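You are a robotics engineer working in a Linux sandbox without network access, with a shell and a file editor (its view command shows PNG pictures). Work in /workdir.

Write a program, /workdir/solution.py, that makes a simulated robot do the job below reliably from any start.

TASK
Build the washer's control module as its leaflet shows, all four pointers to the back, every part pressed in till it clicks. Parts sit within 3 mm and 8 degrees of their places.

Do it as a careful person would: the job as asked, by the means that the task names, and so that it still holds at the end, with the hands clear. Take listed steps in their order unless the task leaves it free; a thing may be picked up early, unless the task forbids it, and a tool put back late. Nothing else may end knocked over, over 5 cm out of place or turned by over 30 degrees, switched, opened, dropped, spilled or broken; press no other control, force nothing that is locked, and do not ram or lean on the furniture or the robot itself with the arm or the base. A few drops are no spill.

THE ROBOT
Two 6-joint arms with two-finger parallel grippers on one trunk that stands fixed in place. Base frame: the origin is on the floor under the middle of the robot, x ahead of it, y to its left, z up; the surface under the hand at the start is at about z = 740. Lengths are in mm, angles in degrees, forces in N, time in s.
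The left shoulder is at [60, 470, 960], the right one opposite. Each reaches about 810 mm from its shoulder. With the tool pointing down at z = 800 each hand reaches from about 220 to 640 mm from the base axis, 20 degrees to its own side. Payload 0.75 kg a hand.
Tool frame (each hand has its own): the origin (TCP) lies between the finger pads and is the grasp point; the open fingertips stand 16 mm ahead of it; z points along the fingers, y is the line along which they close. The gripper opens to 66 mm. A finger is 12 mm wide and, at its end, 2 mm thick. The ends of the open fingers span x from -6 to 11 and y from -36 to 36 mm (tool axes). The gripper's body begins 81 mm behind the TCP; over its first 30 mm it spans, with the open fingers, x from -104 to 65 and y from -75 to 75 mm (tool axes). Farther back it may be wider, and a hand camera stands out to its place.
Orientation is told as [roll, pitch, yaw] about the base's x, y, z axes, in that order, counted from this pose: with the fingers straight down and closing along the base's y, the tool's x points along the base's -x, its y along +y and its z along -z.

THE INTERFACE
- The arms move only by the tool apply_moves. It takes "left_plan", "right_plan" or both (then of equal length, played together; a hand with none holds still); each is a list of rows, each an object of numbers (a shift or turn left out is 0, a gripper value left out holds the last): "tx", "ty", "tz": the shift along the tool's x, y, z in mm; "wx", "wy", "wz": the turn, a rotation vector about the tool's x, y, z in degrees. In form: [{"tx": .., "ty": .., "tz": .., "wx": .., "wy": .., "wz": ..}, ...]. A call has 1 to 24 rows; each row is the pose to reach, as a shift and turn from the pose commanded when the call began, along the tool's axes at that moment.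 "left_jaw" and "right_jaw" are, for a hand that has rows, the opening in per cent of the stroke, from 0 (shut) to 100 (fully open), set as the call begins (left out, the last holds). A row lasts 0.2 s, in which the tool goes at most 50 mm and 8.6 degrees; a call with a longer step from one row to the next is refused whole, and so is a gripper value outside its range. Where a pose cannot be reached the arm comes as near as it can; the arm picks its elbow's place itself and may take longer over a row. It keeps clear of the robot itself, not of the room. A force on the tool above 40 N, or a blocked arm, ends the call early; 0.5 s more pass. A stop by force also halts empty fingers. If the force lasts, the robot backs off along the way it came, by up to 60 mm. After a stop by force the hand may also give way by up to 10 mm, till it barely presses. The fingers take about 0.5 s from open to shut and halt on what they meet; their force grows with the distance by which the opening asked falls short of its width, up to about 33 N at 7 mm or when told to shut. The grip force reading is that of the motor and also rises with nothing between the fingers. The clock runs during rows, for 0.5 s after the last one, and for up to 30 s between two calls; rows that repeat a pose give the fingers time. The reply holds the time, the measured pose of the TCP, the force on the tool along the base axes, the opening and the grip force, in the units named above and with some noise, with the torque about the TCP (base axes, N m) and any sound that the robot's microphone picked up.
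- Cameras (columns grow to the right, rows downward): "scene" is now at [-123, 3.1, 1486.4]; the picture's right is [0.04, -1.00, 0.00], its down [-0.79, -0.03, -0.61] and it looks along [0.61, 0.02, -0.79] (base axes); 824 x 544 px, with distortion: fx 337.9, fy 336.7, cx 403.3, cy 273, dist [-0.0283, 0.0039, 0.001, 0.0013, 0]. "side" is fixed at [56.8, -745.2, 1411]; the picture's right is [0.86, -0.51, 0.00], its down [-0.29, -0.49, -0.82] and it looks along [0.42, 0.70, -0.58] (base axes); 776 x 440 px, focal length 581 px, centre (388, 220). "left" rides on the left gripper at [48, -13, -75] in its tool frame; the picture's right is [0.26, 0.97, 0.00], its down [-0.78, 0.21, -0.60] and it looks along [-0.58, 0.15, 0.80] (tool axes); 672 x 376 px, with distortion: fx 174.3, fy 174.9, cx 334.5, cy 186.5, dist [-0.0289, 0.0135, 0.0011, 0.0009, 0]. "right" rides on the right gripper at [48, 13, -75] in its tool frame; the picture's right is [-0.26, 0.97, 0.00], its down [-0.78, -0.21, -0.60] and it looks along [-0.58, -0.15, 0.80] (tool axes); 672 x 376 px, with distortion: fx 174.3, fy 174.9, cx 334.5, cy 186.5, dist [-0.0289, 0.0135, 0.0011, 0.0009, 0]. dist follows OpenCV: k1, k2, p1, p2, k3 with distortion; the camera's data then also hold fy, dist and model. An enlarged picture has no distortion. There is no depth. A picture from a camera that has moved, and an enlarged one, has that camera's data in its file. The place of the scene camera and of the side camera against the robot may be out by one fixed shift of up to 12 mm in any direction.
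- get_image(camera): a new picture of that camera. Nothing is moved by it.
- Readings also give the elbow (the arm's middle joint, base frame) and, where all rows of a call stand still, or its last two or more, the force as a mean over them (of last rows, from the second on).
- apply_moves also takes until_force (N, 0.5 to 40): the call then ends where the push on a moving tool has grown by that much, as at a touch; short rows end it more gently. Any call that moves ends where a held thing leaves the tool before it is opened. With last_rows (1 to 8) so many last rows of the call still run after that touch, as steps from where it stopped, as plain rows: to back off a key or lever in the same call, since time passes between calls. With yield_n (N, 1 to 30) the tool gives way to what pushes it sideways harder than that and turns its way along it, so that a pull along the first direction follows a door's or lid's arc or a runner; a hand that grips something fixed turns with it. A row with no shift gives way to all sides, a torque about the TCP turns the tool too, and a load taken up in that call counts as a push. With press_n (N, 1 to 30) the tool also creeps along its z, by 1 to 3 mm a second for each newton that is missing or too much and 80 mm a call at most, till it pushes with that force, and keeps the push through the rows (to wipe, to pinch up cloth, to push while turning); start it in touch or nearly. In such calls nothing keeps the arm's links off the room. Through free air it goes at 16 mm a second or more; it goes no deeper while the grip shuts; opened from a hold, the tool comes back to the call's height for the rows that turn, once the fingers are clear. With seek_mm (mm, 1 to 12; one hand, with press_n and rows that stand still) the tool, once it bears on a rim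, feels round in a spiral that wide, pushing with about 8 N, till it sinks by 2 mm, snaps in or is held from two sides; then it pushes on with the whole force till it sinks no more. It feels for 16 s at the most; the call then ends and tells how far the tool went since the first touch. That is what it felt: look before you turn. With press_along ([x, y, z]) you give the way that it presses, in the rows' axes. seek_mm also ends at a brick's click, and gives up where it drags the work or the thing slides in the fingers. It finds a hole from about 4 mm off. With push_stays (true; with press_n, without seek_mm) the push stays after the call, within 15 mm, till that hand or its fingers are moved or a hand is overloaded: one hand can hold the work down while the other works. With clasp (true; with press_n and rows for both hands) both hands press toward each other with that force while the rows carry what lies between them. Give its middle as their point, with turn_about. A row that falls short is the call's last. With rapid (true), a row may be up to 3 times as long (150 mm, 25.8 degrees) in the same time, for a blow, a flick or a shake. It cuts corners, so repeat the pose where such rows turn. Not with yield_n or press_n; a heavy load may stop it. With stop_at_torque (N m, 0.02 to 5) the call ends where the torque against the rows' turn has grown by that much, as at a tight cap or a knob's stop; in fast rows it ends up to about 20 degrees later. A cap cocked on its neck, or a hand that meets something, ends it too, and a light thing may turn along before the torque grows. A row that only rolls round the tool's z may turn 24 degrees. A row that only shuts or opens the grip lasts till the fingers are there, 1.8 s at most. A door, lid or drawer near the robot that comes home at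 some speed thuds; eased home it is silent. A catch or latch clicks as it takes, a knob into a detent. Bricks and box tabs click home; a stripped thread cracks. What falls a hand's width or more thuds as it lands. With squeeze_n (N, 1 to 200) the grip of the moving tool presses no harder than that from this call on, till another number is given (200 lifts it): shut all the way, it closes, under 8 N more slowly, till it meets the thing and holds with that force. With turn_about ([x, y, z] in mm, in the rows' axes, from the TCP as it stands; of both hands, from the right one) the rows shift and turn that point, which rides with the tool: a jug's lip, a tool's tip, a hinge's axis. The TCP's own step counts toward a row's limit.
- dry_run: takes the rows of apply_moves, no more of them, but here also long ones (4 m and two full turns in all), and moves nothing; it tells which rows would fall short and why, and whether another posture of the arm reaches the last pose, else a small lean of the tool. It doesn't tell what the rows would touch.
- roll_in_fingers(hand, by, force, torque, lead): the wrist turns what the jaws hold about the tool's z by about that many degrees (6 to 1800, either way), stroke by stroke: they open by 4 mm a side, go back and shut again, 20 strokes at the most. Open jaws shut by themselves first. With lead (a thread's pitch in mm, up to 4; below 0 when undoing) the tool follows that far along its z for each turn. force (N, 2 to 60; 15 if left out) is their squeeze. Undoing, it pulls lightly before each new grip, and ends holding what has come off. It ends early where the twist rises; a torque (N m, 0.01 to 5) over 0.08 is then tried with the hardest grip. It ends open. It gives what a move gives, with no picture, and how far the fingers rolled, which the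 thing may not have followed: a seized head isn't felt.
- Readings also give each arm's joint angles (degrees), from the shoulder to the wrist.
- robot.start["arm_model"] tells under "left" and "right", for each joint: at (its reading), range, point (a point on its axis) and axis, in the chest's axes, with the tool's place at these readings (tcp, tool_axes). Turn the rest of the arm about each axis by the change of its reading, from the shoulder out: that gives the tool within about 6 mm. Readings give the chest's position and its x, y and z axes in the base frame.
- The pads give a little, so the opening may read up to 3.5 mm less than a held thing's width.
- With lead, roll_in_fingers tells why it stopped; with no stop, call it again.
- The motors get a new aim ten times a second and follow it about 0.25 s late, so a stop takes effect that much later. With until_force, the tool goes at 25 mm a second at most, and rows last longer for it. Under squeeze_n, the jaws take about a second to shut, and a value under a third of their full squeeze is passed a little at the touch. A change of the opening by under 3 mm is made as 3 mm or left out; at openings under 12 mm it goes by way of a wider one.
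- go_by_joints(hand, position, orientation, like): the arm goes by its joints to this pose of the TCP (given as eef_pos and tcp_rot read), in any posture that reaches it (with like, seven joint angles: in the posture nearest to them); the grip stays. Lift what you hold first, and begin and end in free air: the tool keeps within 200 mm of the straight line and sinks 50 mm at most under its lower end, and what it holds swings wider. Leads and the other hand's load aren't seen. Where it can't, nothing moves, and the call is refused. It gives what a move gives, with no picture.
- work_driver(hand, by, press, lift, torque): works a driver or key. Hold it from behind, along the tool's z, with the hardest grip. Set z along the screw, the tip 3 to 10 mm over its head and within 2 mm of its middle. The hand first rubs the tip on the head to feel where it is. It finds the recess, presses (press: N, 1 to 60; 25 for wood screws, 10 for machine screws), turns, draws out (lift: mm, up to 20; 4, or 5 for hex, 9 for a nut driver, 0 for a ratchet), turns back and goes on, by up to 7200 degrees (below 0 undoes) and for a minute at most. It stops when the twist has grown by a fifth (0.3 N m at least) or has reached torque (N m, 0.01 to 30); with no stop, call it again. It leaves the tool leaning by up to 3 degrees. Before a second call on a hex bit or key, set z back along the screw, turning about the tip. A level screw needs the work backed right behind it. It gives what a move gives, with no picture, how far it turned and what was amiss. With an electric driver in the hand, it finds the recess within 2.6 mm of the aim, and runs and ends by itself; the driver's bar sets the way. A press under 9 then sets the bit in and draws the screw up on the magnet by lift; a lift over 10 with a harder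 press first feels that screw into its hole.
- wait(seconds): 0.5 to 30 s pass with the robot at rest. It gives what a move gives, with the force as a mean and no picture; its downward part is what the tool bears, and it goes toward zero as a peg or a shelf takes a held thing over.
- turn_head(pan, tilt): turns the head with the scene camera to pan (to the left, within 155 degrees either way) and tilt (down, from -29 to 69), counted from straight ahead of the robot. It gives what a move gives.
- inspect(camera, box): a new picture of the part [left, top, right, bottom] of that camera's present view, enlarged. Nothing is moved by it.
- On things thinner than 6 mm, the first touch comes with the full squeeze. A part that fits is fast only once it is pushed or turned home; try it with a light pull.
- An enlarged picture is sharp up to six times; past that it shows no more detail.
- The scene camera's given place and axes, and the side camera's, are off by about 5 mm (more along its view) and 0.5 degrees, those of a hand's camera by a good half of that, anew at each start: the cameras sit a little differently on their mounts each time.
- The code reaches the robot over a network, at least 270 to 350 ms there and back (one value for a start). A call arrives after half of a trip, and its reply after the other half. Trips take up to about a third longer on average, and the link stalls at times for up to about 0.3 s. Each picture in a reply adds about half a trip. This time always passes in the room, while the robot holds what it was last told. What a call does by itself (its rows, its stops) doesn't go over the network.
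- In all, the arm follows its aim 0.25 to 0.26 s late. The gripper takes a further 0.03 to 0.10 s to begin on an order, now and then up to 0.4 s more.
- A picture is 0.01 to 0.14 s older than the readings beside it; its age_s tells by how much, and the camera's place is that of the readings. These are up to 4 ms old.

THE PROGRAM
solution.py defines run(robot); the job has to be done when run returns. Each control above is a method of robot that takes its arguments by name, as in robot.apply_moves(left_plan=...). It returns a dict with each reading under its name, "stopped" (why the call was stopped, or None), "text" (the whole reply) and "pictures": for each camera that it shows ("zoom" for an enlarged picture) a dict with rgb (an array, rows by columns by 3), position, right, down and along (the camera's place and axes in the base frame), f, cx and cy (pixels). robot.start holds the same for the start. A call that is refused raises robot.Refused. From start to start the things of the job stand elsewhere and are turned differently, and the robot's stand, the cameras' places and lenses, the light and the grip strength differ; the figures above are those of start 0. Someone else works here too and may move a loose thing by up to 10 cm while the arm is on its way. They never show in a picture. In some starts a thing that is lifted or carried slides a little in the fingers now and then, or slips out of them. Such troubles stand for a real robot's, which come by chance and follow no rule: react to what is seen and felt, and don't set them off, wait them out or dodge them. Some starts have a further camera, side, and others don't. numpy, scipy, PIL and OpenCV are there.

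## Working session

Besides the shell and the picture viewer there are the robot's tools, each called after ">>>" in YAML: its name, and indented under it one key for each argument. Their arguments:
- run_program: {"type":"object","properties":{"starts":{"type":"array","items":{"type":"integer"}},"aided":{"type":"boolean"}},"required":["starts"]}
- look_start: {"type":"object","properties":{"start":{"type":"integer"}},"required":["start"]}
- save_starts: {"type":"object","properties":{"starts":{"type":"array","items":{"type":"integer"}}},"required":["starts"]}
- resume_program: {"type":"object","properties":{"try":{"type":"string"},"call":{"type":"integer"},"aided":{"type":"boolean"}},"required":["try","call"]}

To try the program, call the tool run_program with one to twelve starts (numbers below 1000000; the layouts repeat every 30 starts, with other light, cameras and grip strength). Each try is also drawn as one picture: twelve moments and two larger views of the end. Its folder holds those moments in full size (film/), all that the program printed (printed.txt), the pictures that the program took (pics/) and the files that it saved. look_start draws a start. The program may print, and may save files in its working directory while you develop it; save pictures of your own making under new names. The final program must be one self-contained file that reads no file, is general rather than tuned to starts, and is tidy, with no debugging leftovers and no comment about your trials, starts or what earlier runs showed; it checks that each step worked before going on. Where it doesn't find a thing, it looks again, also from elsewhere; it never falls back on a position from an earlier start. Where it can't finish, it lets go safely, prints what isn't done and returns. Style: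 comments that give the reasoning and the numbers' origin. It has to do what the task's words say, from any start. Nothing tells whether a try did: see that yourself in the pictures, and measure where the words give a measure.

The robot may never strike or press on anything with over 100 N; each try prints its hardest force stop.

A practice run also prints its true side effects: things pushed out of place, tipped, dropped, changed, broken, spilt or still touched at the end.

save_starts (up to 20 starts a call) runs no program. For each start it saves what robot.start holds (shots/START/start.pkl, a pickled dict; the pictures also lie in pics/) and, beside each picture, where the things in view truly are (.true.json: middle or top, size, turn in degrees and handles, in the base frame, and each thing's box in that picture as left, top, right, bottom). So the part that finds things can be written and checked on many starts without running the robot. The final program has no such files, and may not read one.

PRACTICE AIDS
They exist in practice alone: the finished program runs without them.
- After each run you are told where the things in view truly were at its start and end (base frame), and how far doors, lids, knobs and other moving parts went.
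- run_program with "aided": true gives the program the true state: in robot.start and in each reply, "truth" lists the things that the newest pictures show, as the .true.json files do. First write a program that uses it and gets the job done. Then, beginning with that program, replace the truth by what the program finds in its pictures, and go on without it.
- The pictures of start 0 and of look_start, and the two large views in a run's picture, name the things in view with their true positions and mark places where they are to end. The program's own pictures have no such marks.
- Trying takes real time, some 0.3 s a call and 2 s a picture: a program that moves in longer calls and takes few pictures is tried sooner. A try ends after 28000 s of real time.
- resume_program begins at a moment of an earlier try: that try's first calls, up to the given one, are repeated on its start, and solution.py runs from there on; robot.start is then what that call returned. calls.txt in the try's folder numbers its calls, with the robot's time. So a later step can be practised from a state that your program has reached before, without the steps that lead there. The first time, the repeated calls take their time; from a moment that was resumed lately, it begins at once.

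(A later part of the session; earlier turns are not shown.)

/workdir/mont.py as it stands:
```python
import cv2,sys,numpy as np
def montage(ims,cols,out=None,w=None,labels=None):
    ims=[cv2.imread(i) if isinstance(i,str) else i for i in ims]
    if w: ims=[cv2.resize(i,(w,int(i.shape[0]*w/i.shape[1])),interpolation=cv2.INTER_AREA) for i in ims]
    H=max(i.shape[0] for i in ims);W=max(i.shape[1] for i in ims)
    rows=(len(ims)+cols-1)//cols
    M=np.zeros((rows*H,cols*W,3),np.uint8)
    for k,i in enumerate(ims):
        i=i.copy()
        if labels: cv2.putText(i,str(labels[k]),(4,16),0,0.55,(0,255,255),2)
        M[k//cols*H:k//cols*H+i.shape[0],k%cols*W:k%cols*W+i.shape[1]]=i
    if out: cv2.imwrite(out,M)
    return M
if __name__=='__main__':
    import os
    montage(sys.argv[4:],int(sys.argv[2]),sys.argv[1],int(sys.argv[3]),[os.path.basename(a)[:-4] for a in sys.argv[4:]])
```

View /workdir/runs/027_start9/film.png

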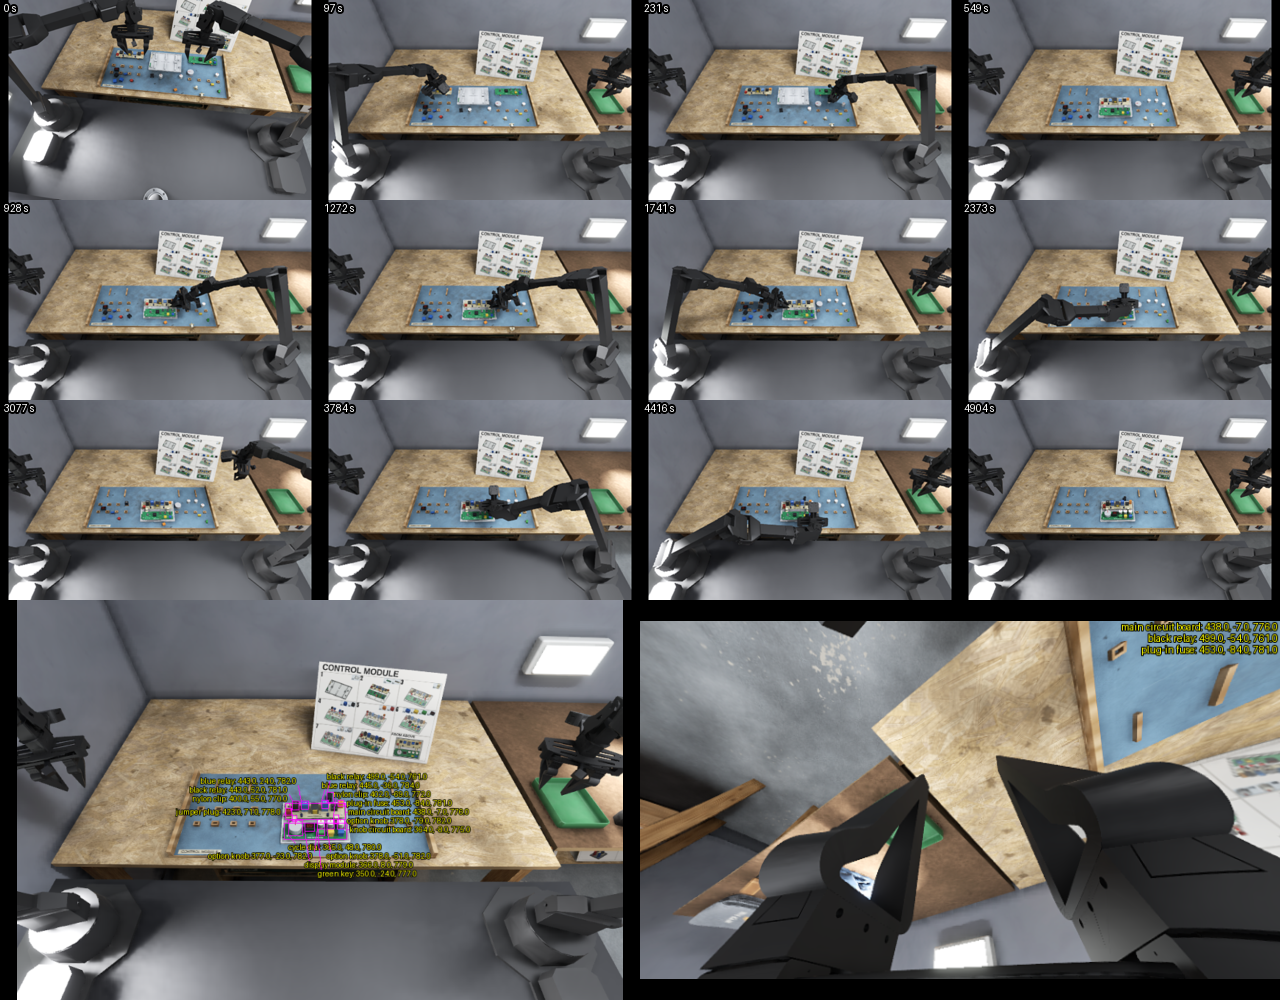

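```bash
cd /workdir
wc -l runs/027_start9/log.txt; grep -v "follow \|settle\|shot" runs/027_start9/log.txt | grep "PLACE\|PLAN\|TROUBLE\|SURVEY\|doubtful\|NO WAY\|FAILED\|pressed\|punch\|heard\|forgets\|berth\|calibrated\|^left\|^right" | cut -c1-170
```

```text
2946 runs/027_start9/log.txt
SURVEY 10 missing {}
   doubtful dial 1.11 [ -70. -153.   10.] TRUTH err [-1.1  0.2  0.8] tilt 180/0 yaw -135/95
left 8 [0.4 0.9 0.5 0.5 1.1 0.3 0.5 0.2]
calibrated left [-0.25 -0.06  0.07  1.07 -1.    0.98] [-0.66  0.98  1.39  0.11  0.38 -0.02] [ 0.    0.    0.   -0.04  0.01 -0.07  0.   -0.   -0.03  0.05  0.02  0.05]
right 8 [0.6 1.5 0.7 0.3 0.6 0.6 0.4 0.5]
calibrated right [-0.72  0.47  0.16  2.01 -1.54  2.11] [ 2.52 -1.27 -3.33 -0.03  0.01  0.03] [ 0.    0.    0.   -0.03 -0.04 -0.06  0.   -0.05 -0.07  0.04  0.    0.02]
berth 15.0 [-90. -15.   0.   0.   0.   0.]
  PLAN[59 193s] pick knob right 7.7 at [-115.   19.   10.] lean 15>15 close X tip [0.  0.  9.3] -> mat [ -43. -225.    0.]
  PLAN[69 221s] held knob right 7.3 at [-115.   19.   12.] lean 14>15 close X tip [-0.8 -0.7  9.8] -> mat [ -43. -225.    0.]
  PLAN[77 239s] pick knob right 8.2 at [-105.  -98.   10.] lean 0>0 close Y tip [0.  0.  9.2] -> mat [ -43. -270.    0.]
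  PLAN[87 259s] held knob right 8.0 at [-106.  -98.   12.] lean 2>1 close Y tip [-0.2 -0.4 10.3] -> mat [ -43. -270.    0.]
  PLAN[95 276s] pick black relay left 10.7 at [-116.   70.    8.] lean 1>0 close Y tip [ 0.  0. 10.] -> mat [-150.  142.    8.]
  PLAN[109 310s] held black relay left 10.2 at [-115.   70.    6.] lean 3>2 close Y tip [ 0.4 -0.2 10.3] -> mat [-150.  142.    8.]
  PLAN[116 325s] pick housing left 3.6 at [1. 0. 8.] lean 15>15 close Y tip [-53.    0.   10.1] -> mat [-90. -15.   0.]
SURVEY 142 missing {}
   doubtful dial 1.11 [ -70. -153.   10.] TRUTH err [-1.1  0.2  0.8] tilt 180/0 yaw -135/95
PLACE[142 376s cpu 63] main board (37.0, 0.0, 15.7)
  PLAN[142 376s] pick main board left 0.4 at [ 36. 230.  23.] lean 20>20 close Y tip [-3.  0. 11.] -> housing [-52. -14.  16.]
  PLAN[153 405s] held main board left 0.2 at [ 36. 230.  23.] lean 20>20 close Y tip [-2.4 -0.1 11.5] -> housing [-52. -14.  16.]
    pressed False [-1.6   1.04  1.11  0.4   0.49  0.81]
    punch left lean 12 price 1.7
      [186 apply_moves] ['heard: snap']
PLACE[188 480s cpu 64] knob board (-37.0, 0.0, 15.7)
  PLAN[188 480s] pick knob board right 1.5 at [  36. -230.   17.] lean 10>10 close X tip [ 2.  16.   5.2] -> housing [-124.  -14.   16.]
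  PLAN[200 506s] held knob board right 0.0 at [  36. -230.   17.] lean 10>10 close X tip [ 2.  16.2  5.2] -> housing [-124.  -14.   16.]
      [217 apply_moves] ['heard: snap']
    pressed True [-0.47 -0.73  0.14 -0.29  0.31 -0.1 ]
SURVEY 230 missing {}
   doubtful dial 1.11 [ -70. -153.   10.] TRUTH err [-1.1  0.2  0.8] tilt 180/0 yaw -135/95
PLACE[230 552s cpu 66] clip (0.0, 62.0, 16.1)
  PLAN[230 552s] pick clip right 3.9 at [-169. -187.    7.] lean 49>45 close X tip [ 0.  0. 12.] -> housing [-92.  48.  16.]
  PLAN[242 586s] held clip right 3.5 at [-169. -187.    7.] lean 48>45 close X tip [ 0.8 -0.1  8.2] -> housing [-92.  48.  16.]
TROUBLE the housing is not where it was
SURVEY 304 missing {}
   doubtful dial 1.11 [ -70. -153.   10.] TRUTH err [-1.1  2.2  0.8] tilt 180/0 yaw -135/94
   doubtful clip 0.65 [-193. -558.  236.] TRUTH err [-2.5  0.6  3.2] tilt 44/45
PLACE[304 698s cpu 81] clip (0.0, -62.0, 16.1)
  PLAN[304 698s] held clip right 1.8 at [-193. -558.  236.] lean 2>43 close X tip [ 0.8 -0.1  8.4] -> housing [-94. -96.  16.]
  PLAN[392 858s] held clip right 12.0 at [-193. -558.  236.] lean 5>47 close X tip [ 0.9 -0.9  7.2] -> mat [ 33. -82.   7.]
  PLAN[401 880s] pick clip right 3.7 at [ 35. -90.   6.] lean 50>45 close X tip [ 0.  0. 12.] -> housing [ -99. -105.   16.]
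  PLAN[403 883s] pick clip right 3.5 at [ 35. -84.   7.] lean 50>45 close X tip [ 0.  0. 12.] -> housing [ -99. -105.   16.]
  PLAN[413 901s] held clip right 2.7 at [ 36. -84.   7.] lean 50>45 close X tip [ 0.3 -1.7  8.2] -> housing [ -99. -105.   16.]
  PLAN[472 1006s] held clip right 12.2 at [ 36. -84.   7.] lean 60>34 close X tip [  2.7 -16.7   5.6] -> tray [-114. -315.    9.]
  PLAN none for clip
TROUBLE the clip had to be laid down anyhow
forgets clip -1.229842174232431
SURVEY 488 missing {}
   doubtful dial 1.11 [ -70. -153.   10.] TRUTH err [-0.1  7.2  0.8] tilt 180/0 yaw -135/93
SURVEY 494 missing {}
   doubtful dial 1.11 [ -70. -153.   10.] TRUTH err [-0.1  7.2  0.8] tilt 180/0 yaw -135/93
PLACE[494 1031s cpu 91] clip (0.0, 62.0, 16.1)
  PLAN[494 1031s] pick clip right 14.1 at [-157. -207.    7.] lean 20>20 close X tip [ 0.  0. 10.] -> mat [  33. -217.    7.]
  PLAN[505 1064s] held clip right 12.7 at [-157. -208.    6.] lean 18>19 close X tip [0.3 0.  9.4] -> mat [  33. -217.    7.]
  PLAN[513 1084s] pick clip right 5.6 at [  33. -225.    6.] lean 57>38 close X tip [ 0.  0. 10.] -> housing [-99.  19.  16.]
  PLAN[523 1103s] held clip right 0.7 at [  34. -225.    7.] lean 55>39 close X tip [ 0.3 -0.4  9.7] -> housing [-99.  19.  16.]
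TROUBLE the housing is not where it was
forgets dial 0.14660945308213702
SURVEY 547 missing {}
   doubtful clip 0.93 [-194. -558.  239.] TRUTH err [-3.2 -0.   4.2] tilt 40/36
PLACE[547 1143s cpu 107] clip (0.0, -62.0, 16.1)
  PLAN[547 1143s] held clip right 2.3 at [-194. -558.  239.] lean 2>40 close X tip [ 0.3 -1.8  5.3] -> housing [-107.  -99.   16.]
      [688 apply_moves] ['heard: snap']
    pressed True [-0.12  0.5   4.05  0.03 -0.97 -1.37]
forgets clip -1.321066955281352
SURVEY 700 missing {}
PLACE[700 1412s cpu 113] clip (0.0, 62.0, 16.1)
  PLAN[700 1412s] pick clip right 19.5 at [-234. -218.   -2.] lean 30>55 close X tip [0.  0.  1.5] -> mat [-151. -186.    7.]
  PLAN[709 1436s] held clip right 23.2 at [-234. -217.   -2.] lean 30>56 close X tip [-0.  -0.2  0.4] -> mat [-165. -180.    7.]
  PLAN[718 1457s] pick clip right 13.8 at [-157. -178.    6.] lean 20>20 close X tip [ 0.  0. 10.] -> mat [-151. -186.    7.]
  PLAN[728 1483s] held clip right 12.4 at [-157. -178.    7.] lean 18>20 close X tip [-0.2 -0.   9.7] -> mat [-151. -186.    7.]
  PLAN[738 1509s] pick clip left 4.6 at [-156. -178.    7.] lean 50>45 close X tip [ 0.  0. 12.] -> housing [-109.   25.   16.]
  PLAN[750 1539s] held clip left 1.6 at [-158. -179.    7.] lean 48>45 close X tip [-0.   1.6 12. ] -> housing [-109.   25.   16.]
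TROUBLE the clip does not go into its seat
SURVEY 890 missing {}
   doubtful clip 0.77 [-192.  519.  235.] TRUTH err [-3.5 -0.3  2.7] tilt 44/50
SURVEY 896 missing {}
   doubtful clip 0.77 [-192.  519.  235.] TRUTH err [-4.5 -0.3  2.7] tilt 44/50
PLACE[896 1780s cpu 125] clip (0.0, 62.0, 16.1)
  PLAN[896 1780s] held clip left 2.6 at [-192.  519.  235.] lean 1>45 close X tip [ 0.   1.9 10.3] -> housing [-109.   25.   16.]
  PLAN[898 1794s] held clip left 13.5 at [-192.  519.  235.] lean 3>47 close X tip [0.  2.6 9.7] -> tray [-114.  315.    9.]
  PLAN[992 1957s] pick clip left 1.7 at [-114.  314.   17.] lean 7>8 close Y tip [ 0.  0. 10.] -> housing [-109.   25.   16.]
  PLAN[1003 1985s] held clip left 0.0 at [-114.  313.   17.] lean 4>7 close Y tip [-0.1 -0.3 10.2] -> housing [-109.   25.   16.]
    pressed False [-0.34 -0.21  1.2   0.18  0.33  0.29]
    punch left lean 0 price 0.0
      [1051 apply_moves] ['heard: snap']
SURVEY 1061 missing {}
PLACE[1061 2084s cpu 131] blue relay (6.0, 30.0, 10.5)
  PLAN[1061 2084s] pick blue relay left 3.5 at [-178.  278.    8.] lean 45>45 close Y tip [ 0.  0. 13.] -> main board [-66.  -6.  26.]
  PLAN[1071 2110s] held blue relay left 3.5 at [-180.  277.    7.] lean 46>45 close Y tip [-1.5 -0.1 12.1] -> main board [-66.  -6.  26.]
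    pressed False [ 0.23  0.34  2.87 -1.07 -0.06  0.11]
    punch left lean 8 price 0.7
      [1190 apply_moves] ['heard: snap']
PLACE[1192 2336s cpu 135] blue relay (6.0, -30.0, 10.5)
  PLAN[1192 2336s] pick blue relay left 3.8 at [-164.  243.    8.] lean 37>52 close Y tip [ 0.  0. 13.] -> main board [-71. -59.  26.]
  PLAN[1195 2343s] pick blue relay left 4.0 at [-171.  249.    7.] lean 38>52 close Y tip [ 0.  0. 16.] -> main board [-71. -59.  26.]
  PLAN[1205 2361s] held blue relay left 1.2 at [-172.  249.    6.] lean 40>53 close Y tip [-0.1  0.4 17.4] -> main board [-71. -59.  26.]
    pressed False [-0.41  0.14  1.11 -1.26  0.86 -0.18]
    punch right lean 4 price 0.3
      [1233 apply_moves] ['heard: snap']
PLACE[1235 2423s cpu 136] black relay (6.0, 58.0, 10.5)
  PLAN[1235 2423s] pick black relay right 4.5 at [-158.  135.    8.] lean 38>52 close Y tip [ 3.  0. 13.] -> main board [-72.  29.  26.]
  PLAN[1240 2442s] pick black relay left 4.4 at [-164.  139.    7.] lean 37>52 close Y tip [ 3.  0. 13.] -> main board [-72.  29.  26.]
  PLAN[1253 2475s] held black relay left 11.8 at [-164.  139.    6.] lean 35>52 close Y tip [ 2.6  0.2 13.4] -> tray [-59. 150.  10.]
  PLAN[1270 2509s] pick black relay left 0.2 at [-66. 155.  20.] lean 7>8 close X tip [ 0.  0. 10.] -> main board [-72.  29.  26.]
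TROUBLE a black relay is not where it was
forgets black relay 0.09212738580674924
forgets display -0.5313372433009594
forgets knob 0.08316466204659359
forgets jumper -0.4737432077269489
forgets blue key -0.4477956230098954
forgets green key -0.25474370415033853
forgets yellow key -0.2571382918178679
forgets fuse -0.4202137601800408
forgets dial 0.1448426508630012
SURVEY 1282 missing {}
   doubtful knob 0.96 [ -42. -223.    9.] TRUTH err [ 4.3 -3.4 -0.7] tilt 0/0 yaw -0/0
   doubtful knob 1.12 [ -41. -269.    9.] TRUTH err [ 3.6 -2.2 -0.7] tilt 0/0 yaw -0/0
   doubtful black relay 0.86 [-71. 155.  24.] TRUTH err [-3.4 -0.5  4.4] tilt 2/0
PLACE[1282 2526s cpu 182] black relay (6.0, -58.0, 10.5)
  PLAN[1282 2526s] pick black relay left 0.9 at [-71. 155.  24.] lean 29>30 close X tip [ 0.  0. 10.] -> main board [-71. -88.  26.]
TROUBLE a black relay is not where it was
SURVEY 1293 missing {'black relay': 1}
   doubtful knob 0.96 [ -42. -223.    9.] TRUTH err [ 4.3 -3.4 -0.7] tilt 0/0 yaw -0/0
   doubtful knob 1.12 [ -41. -269.    9.] TRUTH err [ 3.6 -2.2 -0.7] tilt 0/0 yaw -0/0
SURVEY 1299 missing {'black relay': 1}
   doubtful knob 0.96 [ -42. -223.    9.] TRUTH err [ 4.3 -3.4 -0.7] tilt 0/0 yaw -0/0
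   doubtful knob 1.12 [ -41. -269.    9.] TRUTH err [ 3.6 -2.2 -0.7] tilt 0/0 yaw -0/0
PLACE[1299 2573s cpu 184] black relay (6.0, 58.0, 10.5)
  PLAN[1299 2573s] pick black relay left 12.3 at [-141.  285.    8.] lean 0>0 close Y tip [ 0.  0. 10.] -> mat [ -5. 235.   8.]
  PLAN[1309 2599s] held black relay left 11.8 at [-139.  285.    6.] lean 2>0 close Y tip [-1.   0.2 11.2] -> mat [-12. 218.   8.]
  PLAN[1316 2615s] pick black relay left 4.7 at [ -5. 224.   8.] lean 30>60 close Y tip [ 3.  0. 13.] -> main board [-73.  28.  26.]
  PLAN[1326 2634s] held black relay left 12.1 at [ -5. 225.   6.] lean 31>29 close Y tip [ 3.4  0.2 12.9] -> mat [43. 90.  8.]
  PLAN[1335 2658s] pick black relay left 4.7 at [33. 90.  8.] lean 30>60 close Y tip [ 3.  0. 13.] -> main board [-73.  28.  26.]
  PLAN[1344 2672s] held black relay left 12.1 at [33. 90.  7.] lean 33>30 close Y tip [ 1.4 -0.  12.8] -> mat [43. 90.  8.]
  PLAN[1351 2687s] pick black relay left 4.7 at [33. 90.  8.] lean 30>60 close Y tip [ 3.  0. 13.] -> main board [-73.  28.  26.]
  PLAN[1364 2709s] held black relay left 12.1 at [33. 90.  7.] lean 32>30 close Y tip [ 3.3  0.1 13.2] -> mat [43. 90.  8.]
  PLAN[1371 2722s] pick black relay left 4.7 at [33. 90.  8.] lean 30>60 close Y tip [ 3.  0. 13.] -> main board [-73.  28.  26.]
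  PLAN[1382 2741s] held black relay left 12.1 at [33. 90.  6.] lean 32>29 close Y tip [ 1.7  0.1 13.2] -> mat [43. 90.  8.]
  PLAN[1389 2756s] pick black relay left 4.7 at [33. 90.  8.] lean 30>60 close Y tip [ 3.  0. 13.] -> main board [-73.  28.  26.]
  PLAN[1400 2775s] held black relay left 12.1 at [33. 90.  7.] lean 30>29 close Y tip [ 0.2  0.1 14.1] -> mat [43. 90.  8.]
  PLAN[1407 2789s] pick black relay left 4.7 at [33. 90.  8.] lean 30>60 close Y tip [ 3.  0. 13.] -> main board [-73.  28.  26.]
  PLAN[1417 2806s] held black relay left 12.1 at [33. 89.  7.] lean 34>29 close Y tip [ 2.5  0.  13.1] -> mat [43. 90.  8.]
  PLAN[1424 2821s] pick black relay left 4.7 at [34. 90.  8.] lean 30>60 close Y tip [ 3.  0. 13.] -> main board [-73.  28.  26.]
  PLAN[1433 2836s] held black relay left 3.2 at [33. 90.  9.] lean 29>60 close Y tip [ 3.6 -0.1 14.1] -> main board [-73.  28.  26.]
    pressed False [ 0.15  0.15  3.86 -1.14  0.26 -0.72]
    punch left lean 0 price 0.0
      [1535 apply_moves] ['heard: snap']
PLACE[1537 3026s cpu 193] black relay (6.0, -58.0, 10.5)
  PLAN[1548 3069s] pick black relay left 2.0 at [-77. 175.  10.] lean 45>45 close X tip [ 0.  3. 10.] -> main board [-75. -84.  26.]
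  PLAN[1553 3088s] pick black relay left 2.8 at [-72. 161.  19.] lean 44>45 close X tip [ 0.  0. 10.] -> main board [-75. -84.  26.]
TROUBLE the fingers missed the black relay
forgets knob 0.2632816747094703
forgets display -0.2805399170432133
forgets jumper -0.1391384441726258
forgets green key 0.21739023115216166
forgets blue key -0.010695714610995324
forgets fuse 0.20757885136562
forgets yellow key 0.209403674692974
SURVEY 1572 missing {}
   doubtful knob 1.12 [ -41. -269.    9.] TRUTH err [ 4.6 -4.2  0.3] tilt 0/0 yaw -0/0
   doubtful dial 1.16 [ -77. -154.   10.] TRUTH err [ 4.5 -4.1  0.7] tilt 1/0 yaw 94/94
   doubtful knob 1.10 [ -77. -304.   10.] TRUTH err [ 3.4 -3.8  0.6] tilt 0/0 yaw -16/-17
   doubtful black relay 0.99 [-72. 161.  19.] TRUTH err [-1.2  5.   3.3] tilt 90/0
SURVEY 1578 missing {}
   doubtful knob 1.12 [ -41. -269.    9.] TRUTH err [ 4.6 -4.2  0.3] tilt 0/0 yaw -0/0
   doubtful dial 1.16 [ -77. -154.   10.] TRUTH err [ 4.5 -4.1  0.7] tilt 1/0 yaw 94/94
   doubtful knob 1.10 [ -77. -304.   10.] TRUTH err [ 3.4 -3.8  0.6] tilt 0/0 yaw -16/-17
   doubtful black relay 0.99 [-72. 161.  19.] TRUTH err [-1.2  5.   3.3] tilt 90/0
PLACE[1578 3116s cpu 211] black relay (6.0, -58.0, 10.5)
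  PLAN[1578 3116s] pick black relay left 7.1 at [-72. 161.  19.] lean 38>52 close X tip [ 0.  3. 13.] -> main board [-75. -84.  26.]
  PLAN[1590 3160s] held black relay left 1.1 at [-72. 161.  20.] lean 39>51 close X tip [-0.1  4.  13.9] -> main board [-75. -84.  26.]
    pressed False [-1.61  3.79 -1.88  0.92  0.06 -0.68]
    punch right lean 0 price 0.0
    punch right lean 0 price 0.0
    punch right lean 0 price 0.0
SURVEY 1684 missing {}
   doubtful knob 1.12 [ -41. -269.    9.] TRUTH err [ 4.6 -3.2  0.3] tilt 0/0 yaw -0/0
   doubtful dial 1.16 [ -77. -154.   10.] TRUTH err [ 4.5 -3.1  0.7] tilt 1/0 yaw 94/94
   doubtful knob 1.10 [ -77. -304.   10.] TRUTH err [ 3.4 -3.8  0.6] tilt 0/0 yaw -16/-17
PLACE[1684 3356s cpu 213] black relay (6.0, -58.0, 10.5)
    punch right lean 0 price 0.0
    punch right lean 0 price 0.0
    punch right lean 0 price 0.0
TROUBLE the black relay has not stayed in its seat
forgets black relay -0.3753050088606074
SURVEY 1731 missing {'black relay': 1}
   doubtful knob 1.12 [ -41. -269.    9.] TRUTH err [ 4.6 -3.2  0.3] tilt 0/0 yaw -0/0
   doubtful dial 1.16 [ -77. -154.   10.] TRUTH err [ 4.5 -3.1  0.7] tilt 1/0 yaw 94/94
   doubtful knob 1.10 [ -77. -304.   10.] TRUTH err [ 4.4 -3.8  0.6] tilt 0/0 yaw -16/-17
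STEP FAILED [('black relay', 'main board', (6, -58, 10.5))]
SURVEY 1737 missing {'black relay': 1}
   doubtful knob 1.12 [ -41. -269.    9.] TRUTH err [ 4.6 -3.2  0.3] tilt 0/0 yaw -0/0
   doubtful dial 1.16 [ -77. -154.   10.] TRUTH err [ 4.5 -3.1  0.7] tilt 1/0 yaw 94/94
   doubtful knob 1.10 [ -77. -304.   10.] TRUTH err [ 4.4 -3.8  0.6] tilt 0/0 yaw -16/-17
PLACE[1737 3460s cpu 215] jumper (-14.0, 78.0, 10.5)
  PLAN[1737 3460s] pick jumper left 3.0 at [-173.  193.    6.] lean 45>45 close Y tip [0.  0.  9.5] -> main board [-98.  52.  26.]
  PLAN[1748 3489s] held jumper left 0.9 at [-174.  193.    5.] lean 47>43 close Y tip [-1.  -0.   8.6] -> main board [-98.  52.  26.]
    pressed False [-0.77  0.04  1.   -1.48  0.71 -0.74]
    punch left lean 0 price 0.0
      [1775 apply_moves] ['heard: snap']
PLACE[1777 3550s cpu 216] fuse (14.0, -78.0, 10.5)
  PLAN[1777 3550s] pick fuse right 12.7 at [-208.  -63.    5.] lean 15>15 close Y tip [0.  0.  6.5] -> mat [  39. -231.    5.]
  PLAN[1792 3588s] held fuse right 11.4 at [-208.  -64.    5.] lean 10>14 close Y tip [-1.6 -0.3  6.2] -> mat [  39. -231.    5.]
  PLAN[1795 3597s] held fuse right 11.9 at [-208.  -64.    5.] lean 26>29 close Y tip [ 0.  -0.4  7.4] -> mat [-151. -186.    5.]
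  PLAN[1803 3615s] pick fuse right 3.8 at [-155. -179.    5.] lean 38>52 close Y tip [0.  0.  8.5] -> main board [ -67. -104.   26.]
  PLAN[1815 3641s] held fuse right 1.5 at [-156. -178.    3.] lean 37>55 close Y tip [0.7 0.2 8.8] -> main board [ -67. -104.   26.]
TROUBLE the fuse does not go into its seat
SURVEY 1942 missing {'black relay': 1}
   doubtful knob 1.12 [ -41. -269.    9.] TRUTH err [ 4.6 -3.2  0.3] tilt 0/0 yaw -0/0
   doubtful dial 1.16 [ -77. -154.   10.] TRUTH err [ 4.5 -3.1  0.7] tilt 1/0 yaw 94/94
   doubtful knob 1.10 [ -77. -304.   10.] TRUTH err [ 3.4 -3.8  0.6] tilt 0/0 yaw -16/-17
   doubtful fuse 0.74 [-193. -560.  231.] TRUTH err [ 0.1 -1.8 -4.5] tilt 55/50
SURVEY 1948 missing {'black relay': 1}
   doubtful knob 1.12 [ -41. -269.    9.] TRUTH err [ 4.6 -3.2  0.3] tilt 0/0 yaw -0/0
   doubtful dial 1.16 [ -77. -154.   10.] TRUTH err [ 4.5 -3.1  0.7] tilt 1/0 yaw 94/94
   doubtful knob 1.10 [ -77. -304.   10.] TRUTH err [ 3.4 -3.8  0.6] tilt 0/0 yaw -16/-17
   doubtful fuse 0.74 [-193. -560.  231.] TRUTH err [-0.9 -1.8 -4.5] tilt 55/50
PLACE[1948 3861s cpu 226] fuse (14.0, -78.0, 10.5)
  PLAN[1948 3861s] held fuse right 1.5 at [-193. -560.  231.] lean 2>55 close Y tip [ 4.1 -0.1 10.7] -> main board [ -67. -104.   26.]
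    pressed False [-2.66  0.32  0.51  0.84 -0.33 -0.14]
    punch right lean 0 price 0.0
      [2018 apply_moves] ['heard: snap']
SURVEY 2030 missing {}
   doubtful knob 1.12 [ -41. -269.    9.] TRUTH err [ 4.6 -3.2  0.3] tilt 0/0 yaw -0/0
   doubtful dial 1.16 [ -77. -154.   10.] TRUTH err [ 4.5 -3.1  0.7] tilt 1/0 yaw 94/94
   doubtful knob 1.10 [ -77. -304.   10.] TRUTH err [ 3.4 -3.8  0.6] tilt 0/0 yaw -16/-17
PLACE[2030 4017s cpu 230] green key (-14.0, -16.0, 9.5)
  PLAN[2030 4017s] pick green key right 3.3 at [-191. -306.    6.] lean 37>52 close Y tip [0.  0.  5.5] -> knob board [-170.  -44.   25.]
  PLAN[2043 4048s] held green key right 10.5 at [-191. -306.    6.] lean 29>28 close Y tip [1.9 0.  4.9] -> mat [  33. -220.    6.]
  PLAN[2050 4066s] pick green key right 3.1 at [  33. -225.    7.] lean 37>52 close Y tip [0.  0.  5.5] -> knob board [-170.  -44.   25.]
  PLAN[2055 4074s] pick green key right 4.4 at [  33. -227.    6.] lean 39>60 close Y tip [0.  0.  5.5] -> knob board [-170.  -44.   25.]
  PLAN[2064 4091s] held green key right 1.5 at [  33. -226.    5.] lean 39>59 close Y tip [ 0.1 -0.   5.6] -> knob board [-170.  -44.   25.]
      [2138 apply_moves] ['heard: snap']
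    pressed True [-3.74  0.24 -0.15  0.69  0.34  0.38]
PLACE[2142 4228s cpu 238] yellow key (-14.0, -44.0, 9.5)
  PLAN[2142 4228s] pick yellow key right 14.0 at [-149. -270.    6.] lean 0>0 close Y tip [0.  0.  5.5] -> mat [  33. -220.    6.]
  PLAN[2151 4247s] held yellow key right 11.7 at [-149. -270.    7.] lean 0>0 close Y tip [ 0.2 -0.2  4.5] -> mat [  33. -220.    6.]
  PLAN[2158 4263s] pick yellow key right 4.7 at [  32. -225.    7.] lean 37>52 close Y tip [0.  0.  5.5] -> knob board [-169.  -71.   25.]
  PLAN[2169 4288s] held yellow key right 2.8 at [  33. -227.    7.] lean 39>53 close Y tip [-0.1  0.3  6.4] -> knob board [-169.  -71.   25.]
      [2191 apply_moves] ['heard: snap']
    pressed True [-2.05  0.3   0.3   0.66  0.32  0.92]
PLACE[2195 4334s cpu 243] blue key (-14.0, -72.0, 9.5)
  PLAN[2195 4334s] pick blue key left 5.5 at [-133.  237.    6.] lean 30>60 close Y tip [3.  0.  5.5] -> knob board [-168.  -99.   25.]
  PLAN[2209 4364s] held blue key left 12.2 at [-133.  236.    6.] lean 28>30 close Y tip [ 3.5 -0.1  6.2] -> mat [ 37. 229.   6.]
  PLAN[2218 4387s] pick blue key left 4.8 at [ 34. 225.   6.] lean 38>52 close Y tip [0.  0.  5.5] -> knob board [-168.  -99.   25.]
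  PLAN[2227 4402s] held blue key left 2.9 at [ 34. 225.   6.] lean 35>54 close Y tip [-0.3 -0.1  4.4] -> knob board [-168.  -99.   25.]
      [2294 apply_moves] ['heard: snap']
    pressed True [ 2.87  0.05  0.66 -0.42 -0.1   0.24]
PLACE[2298 4529s cpu 249] display (2.0, 16.0, 10.5)
  PLAN[2298 4529s] pick display left 0.6 at [-110.  294.   15.] lean 1>0 close Y tip [0.  0.  6.5] -> knob board [-154.  -11.   26.]
  PLAN[2307 4548s] held display left 0.0 at [-109.  293.   15.] lean 1>1 close Y tip [-0.1 -0.1  8. ] -> knob board [-154.  -11.   26.]
      [2320 apply_moves] ['heard: snap']
    pressed True [ 0.16  0.01  0.21  1.28  0.17 -0.11]
SURVEY 2332 missing {}
   doubtful knob 1.12 [ -41. -269.    9.] TRUTH err [ 4.6 -3.2  0.3] tilt 0/0 yaw -0/0
   doubtful dial 1.16 [ -77. -154.   10.] TRUTH err [ 4.5 -3.1  0.7] tilt 1/0 yaw 94/94
   doubtful knob 1.10 [ -77. -304.   10.] TRUTH err [ 3.4 -3.8  0.6] tilt 0/0 yaw -16/-17
PLACE[2332 4587s cpu 252] knob (13.0, -44.0, 6.0)
  PLAN[2332 4587s] pick knob right 0.3 at [ -41. -269.    9.] lean 0>0 close Y tip [0.  0.  9.2] -> knob board [-142.  -71.   22.]
  PLAN[2334 4595s] pick knob right 0.3 at [ -47. -219.   10.] lean 0>0 close Y tip [0.  0.  9.2] -> knob board [-142.  -71.   22.]
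  PLAN[2345 4614s] held knob right 0.0 at [ -48. -219.   12.] lean 2>1 close Y tip [ 0.3 -0.3  9.3] -> knob board [-142.  -71.   22.]
    pressed False [-0.99 -1.11  4.89 -0.67  0.46 -0.32]
    punch right lean 0 price 0.0
      [2369 apply_moves] ['heard: snap']
PLACE[2371 4661s cpu 254] knob (13.0, -16.0, 6.0)
  PLAN[2371 4661s] pick knob right 0.6 at [ -46. -266.   11.] lean 14>15 close X tip [0.  0.  9.2] -> knob board [-142.  -43.   22.]
  PLAN[2381 4680s] held knob right 0.1 at [ -46. -267.   11.] lean 16>15 close X tip [ 0.1  0.3 10. ] -> knob board [-142.  -43.   22.]
      [2391 apply_moves] ['heard: snap']
    pressed True [-0.12 -0.72  1.51 -0.64  0.38 -0.31]
PLACE[2395 4705s cpu 255] knob (13.0, -72.0, 6.0)
  PLAN[2395 4705s] pick knob right 0.6 at [ -77. -304.   10.] lean 15>15 close X tip [0.  0.  9.2] -> knob board [-141. -100.   22.]
  PLAN[2409 4737s] held knob right 7.7 at [ -79. -300.   11.] lean 16>15 close X tip [0.3 0.9 9.8] -> mat [  33. -225.    0.]
  PLAN[2419 4767s] pick knob right 0.6 at [  33. -226.    9.] lean 15>15 close X tip [0.  0.  9.2] -> knob board [-141. -100.   22.]
  PLAN[2429 4784s] held knob right 1.3 at [  33. -227.   11.] lean 16>16 close X tip [-0.3 -0.   9.3] -> knob board [-141. -100.   22.]
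      [2440 apply_moves] ['heard: snap']
    pressed True [-0.7   1.22  1.94 -0.18  0.34  0.14]
PLACE[2444 4816s cpu 258] dial (2.0, 56.0, 6.0)
  PLAN[2444 4816s] pick dial right 0.4 at [ -77. -154.   10.] lean 14>15 close X tip [0.  0.  9.2] -> knob board [-153.   27.   22.]
  PLAN[2457 4849s] held dial right 0.1 at [ -81. -152.   11.] lean 16>15 close X tip [0.3 0.1 9.3] -> knob board [-153.   27.   22.]
      [2475 apply_moves] ['heard: snap']
    pressed True [-0.59 -1.    2.1  -0.72  0.3  -0.13]
SURVEY 2489 missing {}
```

```bash
cd /workdir; awk '/PLACE\[142 /,/SURVEY 304/' runs/027_start9/log.txt | grep -v "shot\|follow " | cut -c1-170
```

```text
PLACE[142 376s cpu 63] main board (37.0, 0.0, 15.7)
  PLAN[142 376s] pick main board left 0.4 at [ 36. 230.  23.] lean 20>20 close Y tip [-3.  0. 11.] -> housing [-52. -14.  16.]
    locate main board 0.92 [ 0.09  0.18  0.06 -0.21 -0.16 -0.02]
      settle [-0.3   0.35  1.25] 0.19
    locate main board 0.92 [-0.26 -0.22 -0.02 -0.16 -0.05  0.02]
      settle [-0.86 -0.41 -0.45] 0.19
    at [0.86 0.41 0.45] opening 30.0 of 22.0
    load 2.9
    hold 0.91 [ 0.33  0.1  -0.02 -0.1  -0.32 -0.02] | 0.91 [ 0.33  0.12 -0.02 -0.12 -0.35 -0.02] open 21.1
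  PLAN[153 405s] held main board left 0.2 at [ 36. 230.  23.] lean 20>20 close Y tip [-2.4 -0.1 11.5] -> housing [-52. -14.  16.]
    hold 0.90 [ 0.28  0.06 -0.08  0.   -0.17  0.  ] | 0.90 [ 0.29  0.06 -0.09  0.   -0.18  0.  ] open 21.1
    locate housing 0.98 [-0.04  0.41  0.15 -0.03  0.04  0.05]
      settle [-0.83  2.88 -6.75] 0.64
      settle [-1.48  0.54 -2.7 ] 0.36
      settle [-0.11  1.86 -1.44] 0.64
      settle [ 0.18  0.47 -1.97] 0.15
      settle [ 0.93 -0.46  1.95] 0.03
      settle [ 0.77 -0.07  0.77] 0.11
      settle [-0.04  0.27 -0.74] 0.12
    try (0, 0) [ 0.41 -0.8  11.84] F [ 0.  1. -1.]
      dip [-0.18  0.55  7.58] F [-2.  4.  1.]
      sink 4 [-0.49  0.49  6.17] F [ 1. -2.  2.]
      sink 7 [-1.69  1.4   1.92] F [ 1. -2.  4.]
      press 10 0 [ 0.3 -0.2 -0.6] [ 1. -1.  8.] 0
      press 15 0 [ 0.19 -0.09 -1.19] [ 5. -7. 17.] 0
      press 18 0 [-0.11  0.41 -1.  ] [-2.  5. 13.] 0
      press 18 2 [-0.   -0.01 -1.12] [ 2. -3. 16.] 0
    pressed False [-1.6   1.04  1.11  0.4   0.49  0.81]
    punch left lean 12 price 1.7
    locate housing 0.85 [ 1.97  0.47 -0.01 -0.08 -0.22  0.28]
    in seat 0.90 [-3.34 -0.23  1.22 -0.14  0.16  0.2 ]
      settle [ 0.81 -1.08  2.31] 0.31
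      settle [-0.14 -0.94 -0.13] 0.63
      touch [-3.7   1.47  2.18] [ 2. -2.  6.]
      press 8 0 [ 0.1 -0.  -0.1] [ 2. -2. 12.] 0
      press 15 0 [-0.  -0.  -0.3] [ 1. -1. 18.] 0
      [186 apply_moves] ['heard: snap']
      press 21 0 [ 0.2   0.41 -1.3 ] [ 7. -8. 23.] 1
PLACE[188 480s cpu 64] knob board (-37.0, 0.0, 15.7)
  PLAN[188 480s] pick knob board right 1.5 at [  36. -230.   17.] lean 10>10 close X tip [ 2.  16.   5.2] -> housing [-124.  -14.   16.]
    locate knob board 0.95 [-0.09  0.05  0.11 -0.04 -0.14  0.05]
      settle [ 0.13  0.58 -0.55] 0.21
    locate knob board 0.94 [ 0.17  0.01  0.08  0.03 -0.16 -0.09]
      settle [1.02 0.08 2.88] 0.43
      settle [-0.99 -0.31 -0.02] 0.31
    at [0.99 0.31 0.02] opening 29.0 of 21.0
    load 2.5
    hold 0.93 [-0.06  0.15  0.14 -0.14 -0.03 -0.29] | 0.93 [-0.06  0.15  0.15 -0.14 -0.05 -0.3 ] open 20.4
  PLAN[200 506s] held knob board right 0.0 at [  36. -230.   17.] lean 10>10 close X tip [ 2.  16.2  5.2] -> housing [-124.  -14.   16.]
    hold 0.92 [-0.1   0.11  0.13 -0.09 -0.15 -0.3 ] | 0.92 [-0.1   0.11  0.14 -0.09 -0.23 -0.3 ] open 20.4
    locate housing 0.95 [-2.78  0.52  0.04  0.11 -0.17  0.12]
      settle [-1.8  -0.96 -4.06] 0.52
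      settle [-0.8  -0.94 -0.63] 0.85
      settle [-0.81 -0.51 -3.89] 0.25
      settle [-0.47 -0.34 -1.17] 0.36
      settle [-0.61  0.18 -0.27] 0.44
      settle [-0.4  -1.08 -0.44] 0.72
      settle [-1.09 -0.77 -3.88] 0.29
    try (0, 0) [ 1.55  1.35 14.97] F [-1. -3. -0.]
      dip [ 0.98  0.95 10.4 ] F [-2. -2. -0.]
      sink 4 [0.98 0.5  8.81] F [-1. -1.  1.]
      sink 7 [-1.02 -1.    1.65] F [-4. -6.  1.]
      press 10 0 [ 0.   -0.01 -0.2 ] [-2. -3. 10.] 0
      press 15 0 [-0.01  0.1  -0.41] [-5. -8. 13.] 0
      [217 apply_moves] ['heard: snap']
      press 18 0 [ 0.44  0.37 -1.38] [ 5.  6. 19.] 1
    pressed True [-0.47 -0.73  0.14 -0.29  0.31 -0.1 ]
follows housing 0.95 [-0.84 -0.97  0.13 -0.01 -0.16  0.15]
SURVEY 230 missing {}
   doubtful dial 1.11 [ -70. -153.   10.] TRUTH err [-1.1  0.2  0.8] tilt 180/0 yaw -135/95
PLACE[230 552s cpu 66] clip (0.0, 62.0, 16.1)
  PLAN[230 552s] pick clip right 3.9 at [-169. -187.    7.] lean 49>45 close X tip [ 0.  0. 12.] -> housing [-92.  48.  16.]
    find 0.69 [ 0.01  0.01  0.05 -0.63  0.02 -0.17] TRUTH err [-0.4 -0.2  0.1] tilt 94/94
      settle [-0.59  0.34  0.25] 0.22
    find 0.65 [-0.08  0.02  0.12 -0.09 -0.01 -0.09] TRUTH err [-0.3 -0.3  0.1] tilt 93/94
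      settle [-1.36  0.05 -0.64] 0.24
      settle [-1.54 -0.44  1.33] 0.78
      settle [-0.42  0.09 -0.83] 0.11
    at [ 0.42 -0.09  0.83] opening 20.0 of 12.0
    hold 0.75 [-0.04 -0.07 -0.    0.02 -0.   -0.02] | 0.93 [-0.72  0.91  4.17 -0.12 -0.26  0.08] open 10.7
  PLAN[242 586s] held clip right 3.5 at [-169. -187.    7.] lean 48>45 close X tip [ 0.8 -0.1  8.2] -> housing [-92.  48.  16.]
    hold 0.89 [-0.1  -0.06  0.01 -0.8  -0.02 -0.09] | 0.91 [ 0.15 -0.19 -0.5  -1.06 -0.34 -1.14] open 10.7
    locate housing 0.96 [-0.2  -0.5   0.14 -0.07 -0.   -0.32]
      settle [-1.69 -0.04 -1.95] 0.46
      settle [-1.66  0.19 -0.74] 0.59
      settle [-1.69  0.17 -0.72] 0.93
      settle [-0.64  0.24 -1.68] 0.22
      settle [-0.75  0.25 -1.28] 0.22
      settle [-0.51  0.43 -1.08] 0.14
      settle [-1.15 -0.31 -1.23] 0.31
    try (0, 0) [-1.6  -0.77 10.73] F [3. 3. 1.]
      dip [-1.5  -0.85 10.52] F [-6. -6.  6.]
      sink 4 [-1.62 -0.88 10.34] F [-0. -2.  8.]
      sink 7 [-1.33 -1.21  9.55] F [-4. -4. 10.]
    hold 0.90 [-0.06 -0.28 -0.29 -1.52 -0.05 -0.17] | 0.92 [-0.01 -0.29 -0.21 -1.78 -0.26 -1.19] open 10.7
    locate housing 0.98 [-2.27 -6.24  0.33  0.04 -0.2   2.05]
      settle [-1.53  0.17 -1.05] 0.25
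      settle [-1.68  0.08 -1.06] 0.56
      settle [-1.71  0.09 -0.87] 0.79
      settle [-0.78  0.27 -1.23] 0.1
      settle [-1.21  0.09 -0.53] 0.15
      settle [-1.25  0.11 -0.63] 0.35
      settle [-1.27  0.01 -0.74] 0.55
    try (0, 0) [-1.78 -0.4  10.23] F [ 0. -1. -0.]
      dip [-2.01 -0.51  9.53] F [-8. -9.  7.]
      sink 4 [-1.97 -0.31  9.52] F [-2. -3.  8.]
      sink 7 [-1.46 -0.44  8.73] F [-3. -3. 10.]
      settle [-0.36  1.07  0.87] 0.19
      settle [-0.15  0.23  0.36] 0.47
    try (0, 1.3) [-0.72 -1.55  9.14] F [ 2.  3. -2.]
      dip [-0.59 -1.67  8.65] F [-5. -6.  7.]
      sink 4 [-0.69 -1.38  8.96] F [-2. -4.  8.]
      sink 7 [-0.75 -1.31  7.98] F [-6. -3. 10.]
      settle [ 0.94 -1.13  1.8 ] 0.39
      settle [1.45 0.22 1.45] 0.71
      settle [0.71 0.11 1.52] 0.34
      settle [-0.24  0.39  0.3 ] 0.34
    try (0, -1.3) [-0.69  1.22  9.2 ] F [ 1.  2. -3.]
      dip [-0.65  1.36  8.12] F [-4. -5.  5.]
      sink 4 [-0.72  1.36  8.03] F [-5. -6.  9.]
      sink 7 [-0.67  1.3   7.66] F [-6. -3. 10.]
    hold 0.79 [-0.09 -0.22 -0.18 -1.65 -0.05 -0.14] | 0.82 [ 0.36  2.97  3.7   4.85 -0.04 -0.65] open 10.7
    locate housing 0.48 [ 4.79 -4.46  0.29 -1.28 -1.57 -2.94]
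TROUBLE the housing is not where it was
follows housing 0.94 [ -4.95 -13.77   0.25   0.02  -0.14   0.91]
SURVEY 304 missing {}
```

```bash
cd /workdir/runs/027_start9; ls s0*.jpg | sed -n 28,60p | tr '\n' ' '; ls | head -20; ls pics | wc -l; du -sh .
```

```text
s0200_hold.jpg s0202_hold.jpg s0203_locate.jpg s0230_survey.jpg s0233_find.jpg s0236_find.jpg s0242_hold.jpg s0246_hold.jpg s0247_locate.jpg s0262_hold.jpg s0263_locate.jpg s0294_hold.jpg s0295_locate.jpg s0304_survey.jpg s0306_hold.jpg s0307_locate.jpg s0317_hold.jpg s0318_locate.jpg s0352_hold.jpg s0353_locate.jpg s0392_hold.jpg s0395_hold.jpg s0403_find.jpg s0405_find.jpg s0409_find.jpg s0413_hold.jpg s0416_hold.jpg s0417_locate.jpg s0432_hold.jpg s0433_locate.jpg s0472_hold.jpg s0474_hold.jpg s0488_survey.jpg calls.txt
ck0142.pkl
ck0188.pkl
ck0230.pkl
ck0494.pkl
ck0700.pkl
ck1061.pkl
ck1192.pkl
ck1235.pkl
ck1282.pkl
ck1299.pkl
ck1537.pkl
ck1578.pkl
ck1684.pkl
ck1737.pkl
ck1777.pkl
ck2030.pkl
ck2142.pkl
ck2195.pkl
ck2298.pkl
912
247M	.
```

```bash
cd /workdir/runs/027_start9; python ../../mont.py /workdir/tmp/m.png 3 560 s0233_find.jpg s0236_find.jpg s0242_hold.jpg s0246_hold.jpg s0247_locate.jpg s0262_hold.jpg s0263_locate.jpg s0294_hold.jpg s0295_locate.jpg; df -h /workdir | tail -1
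```

```text
/dev/vda        252G  2.7G   79G   4% /
```

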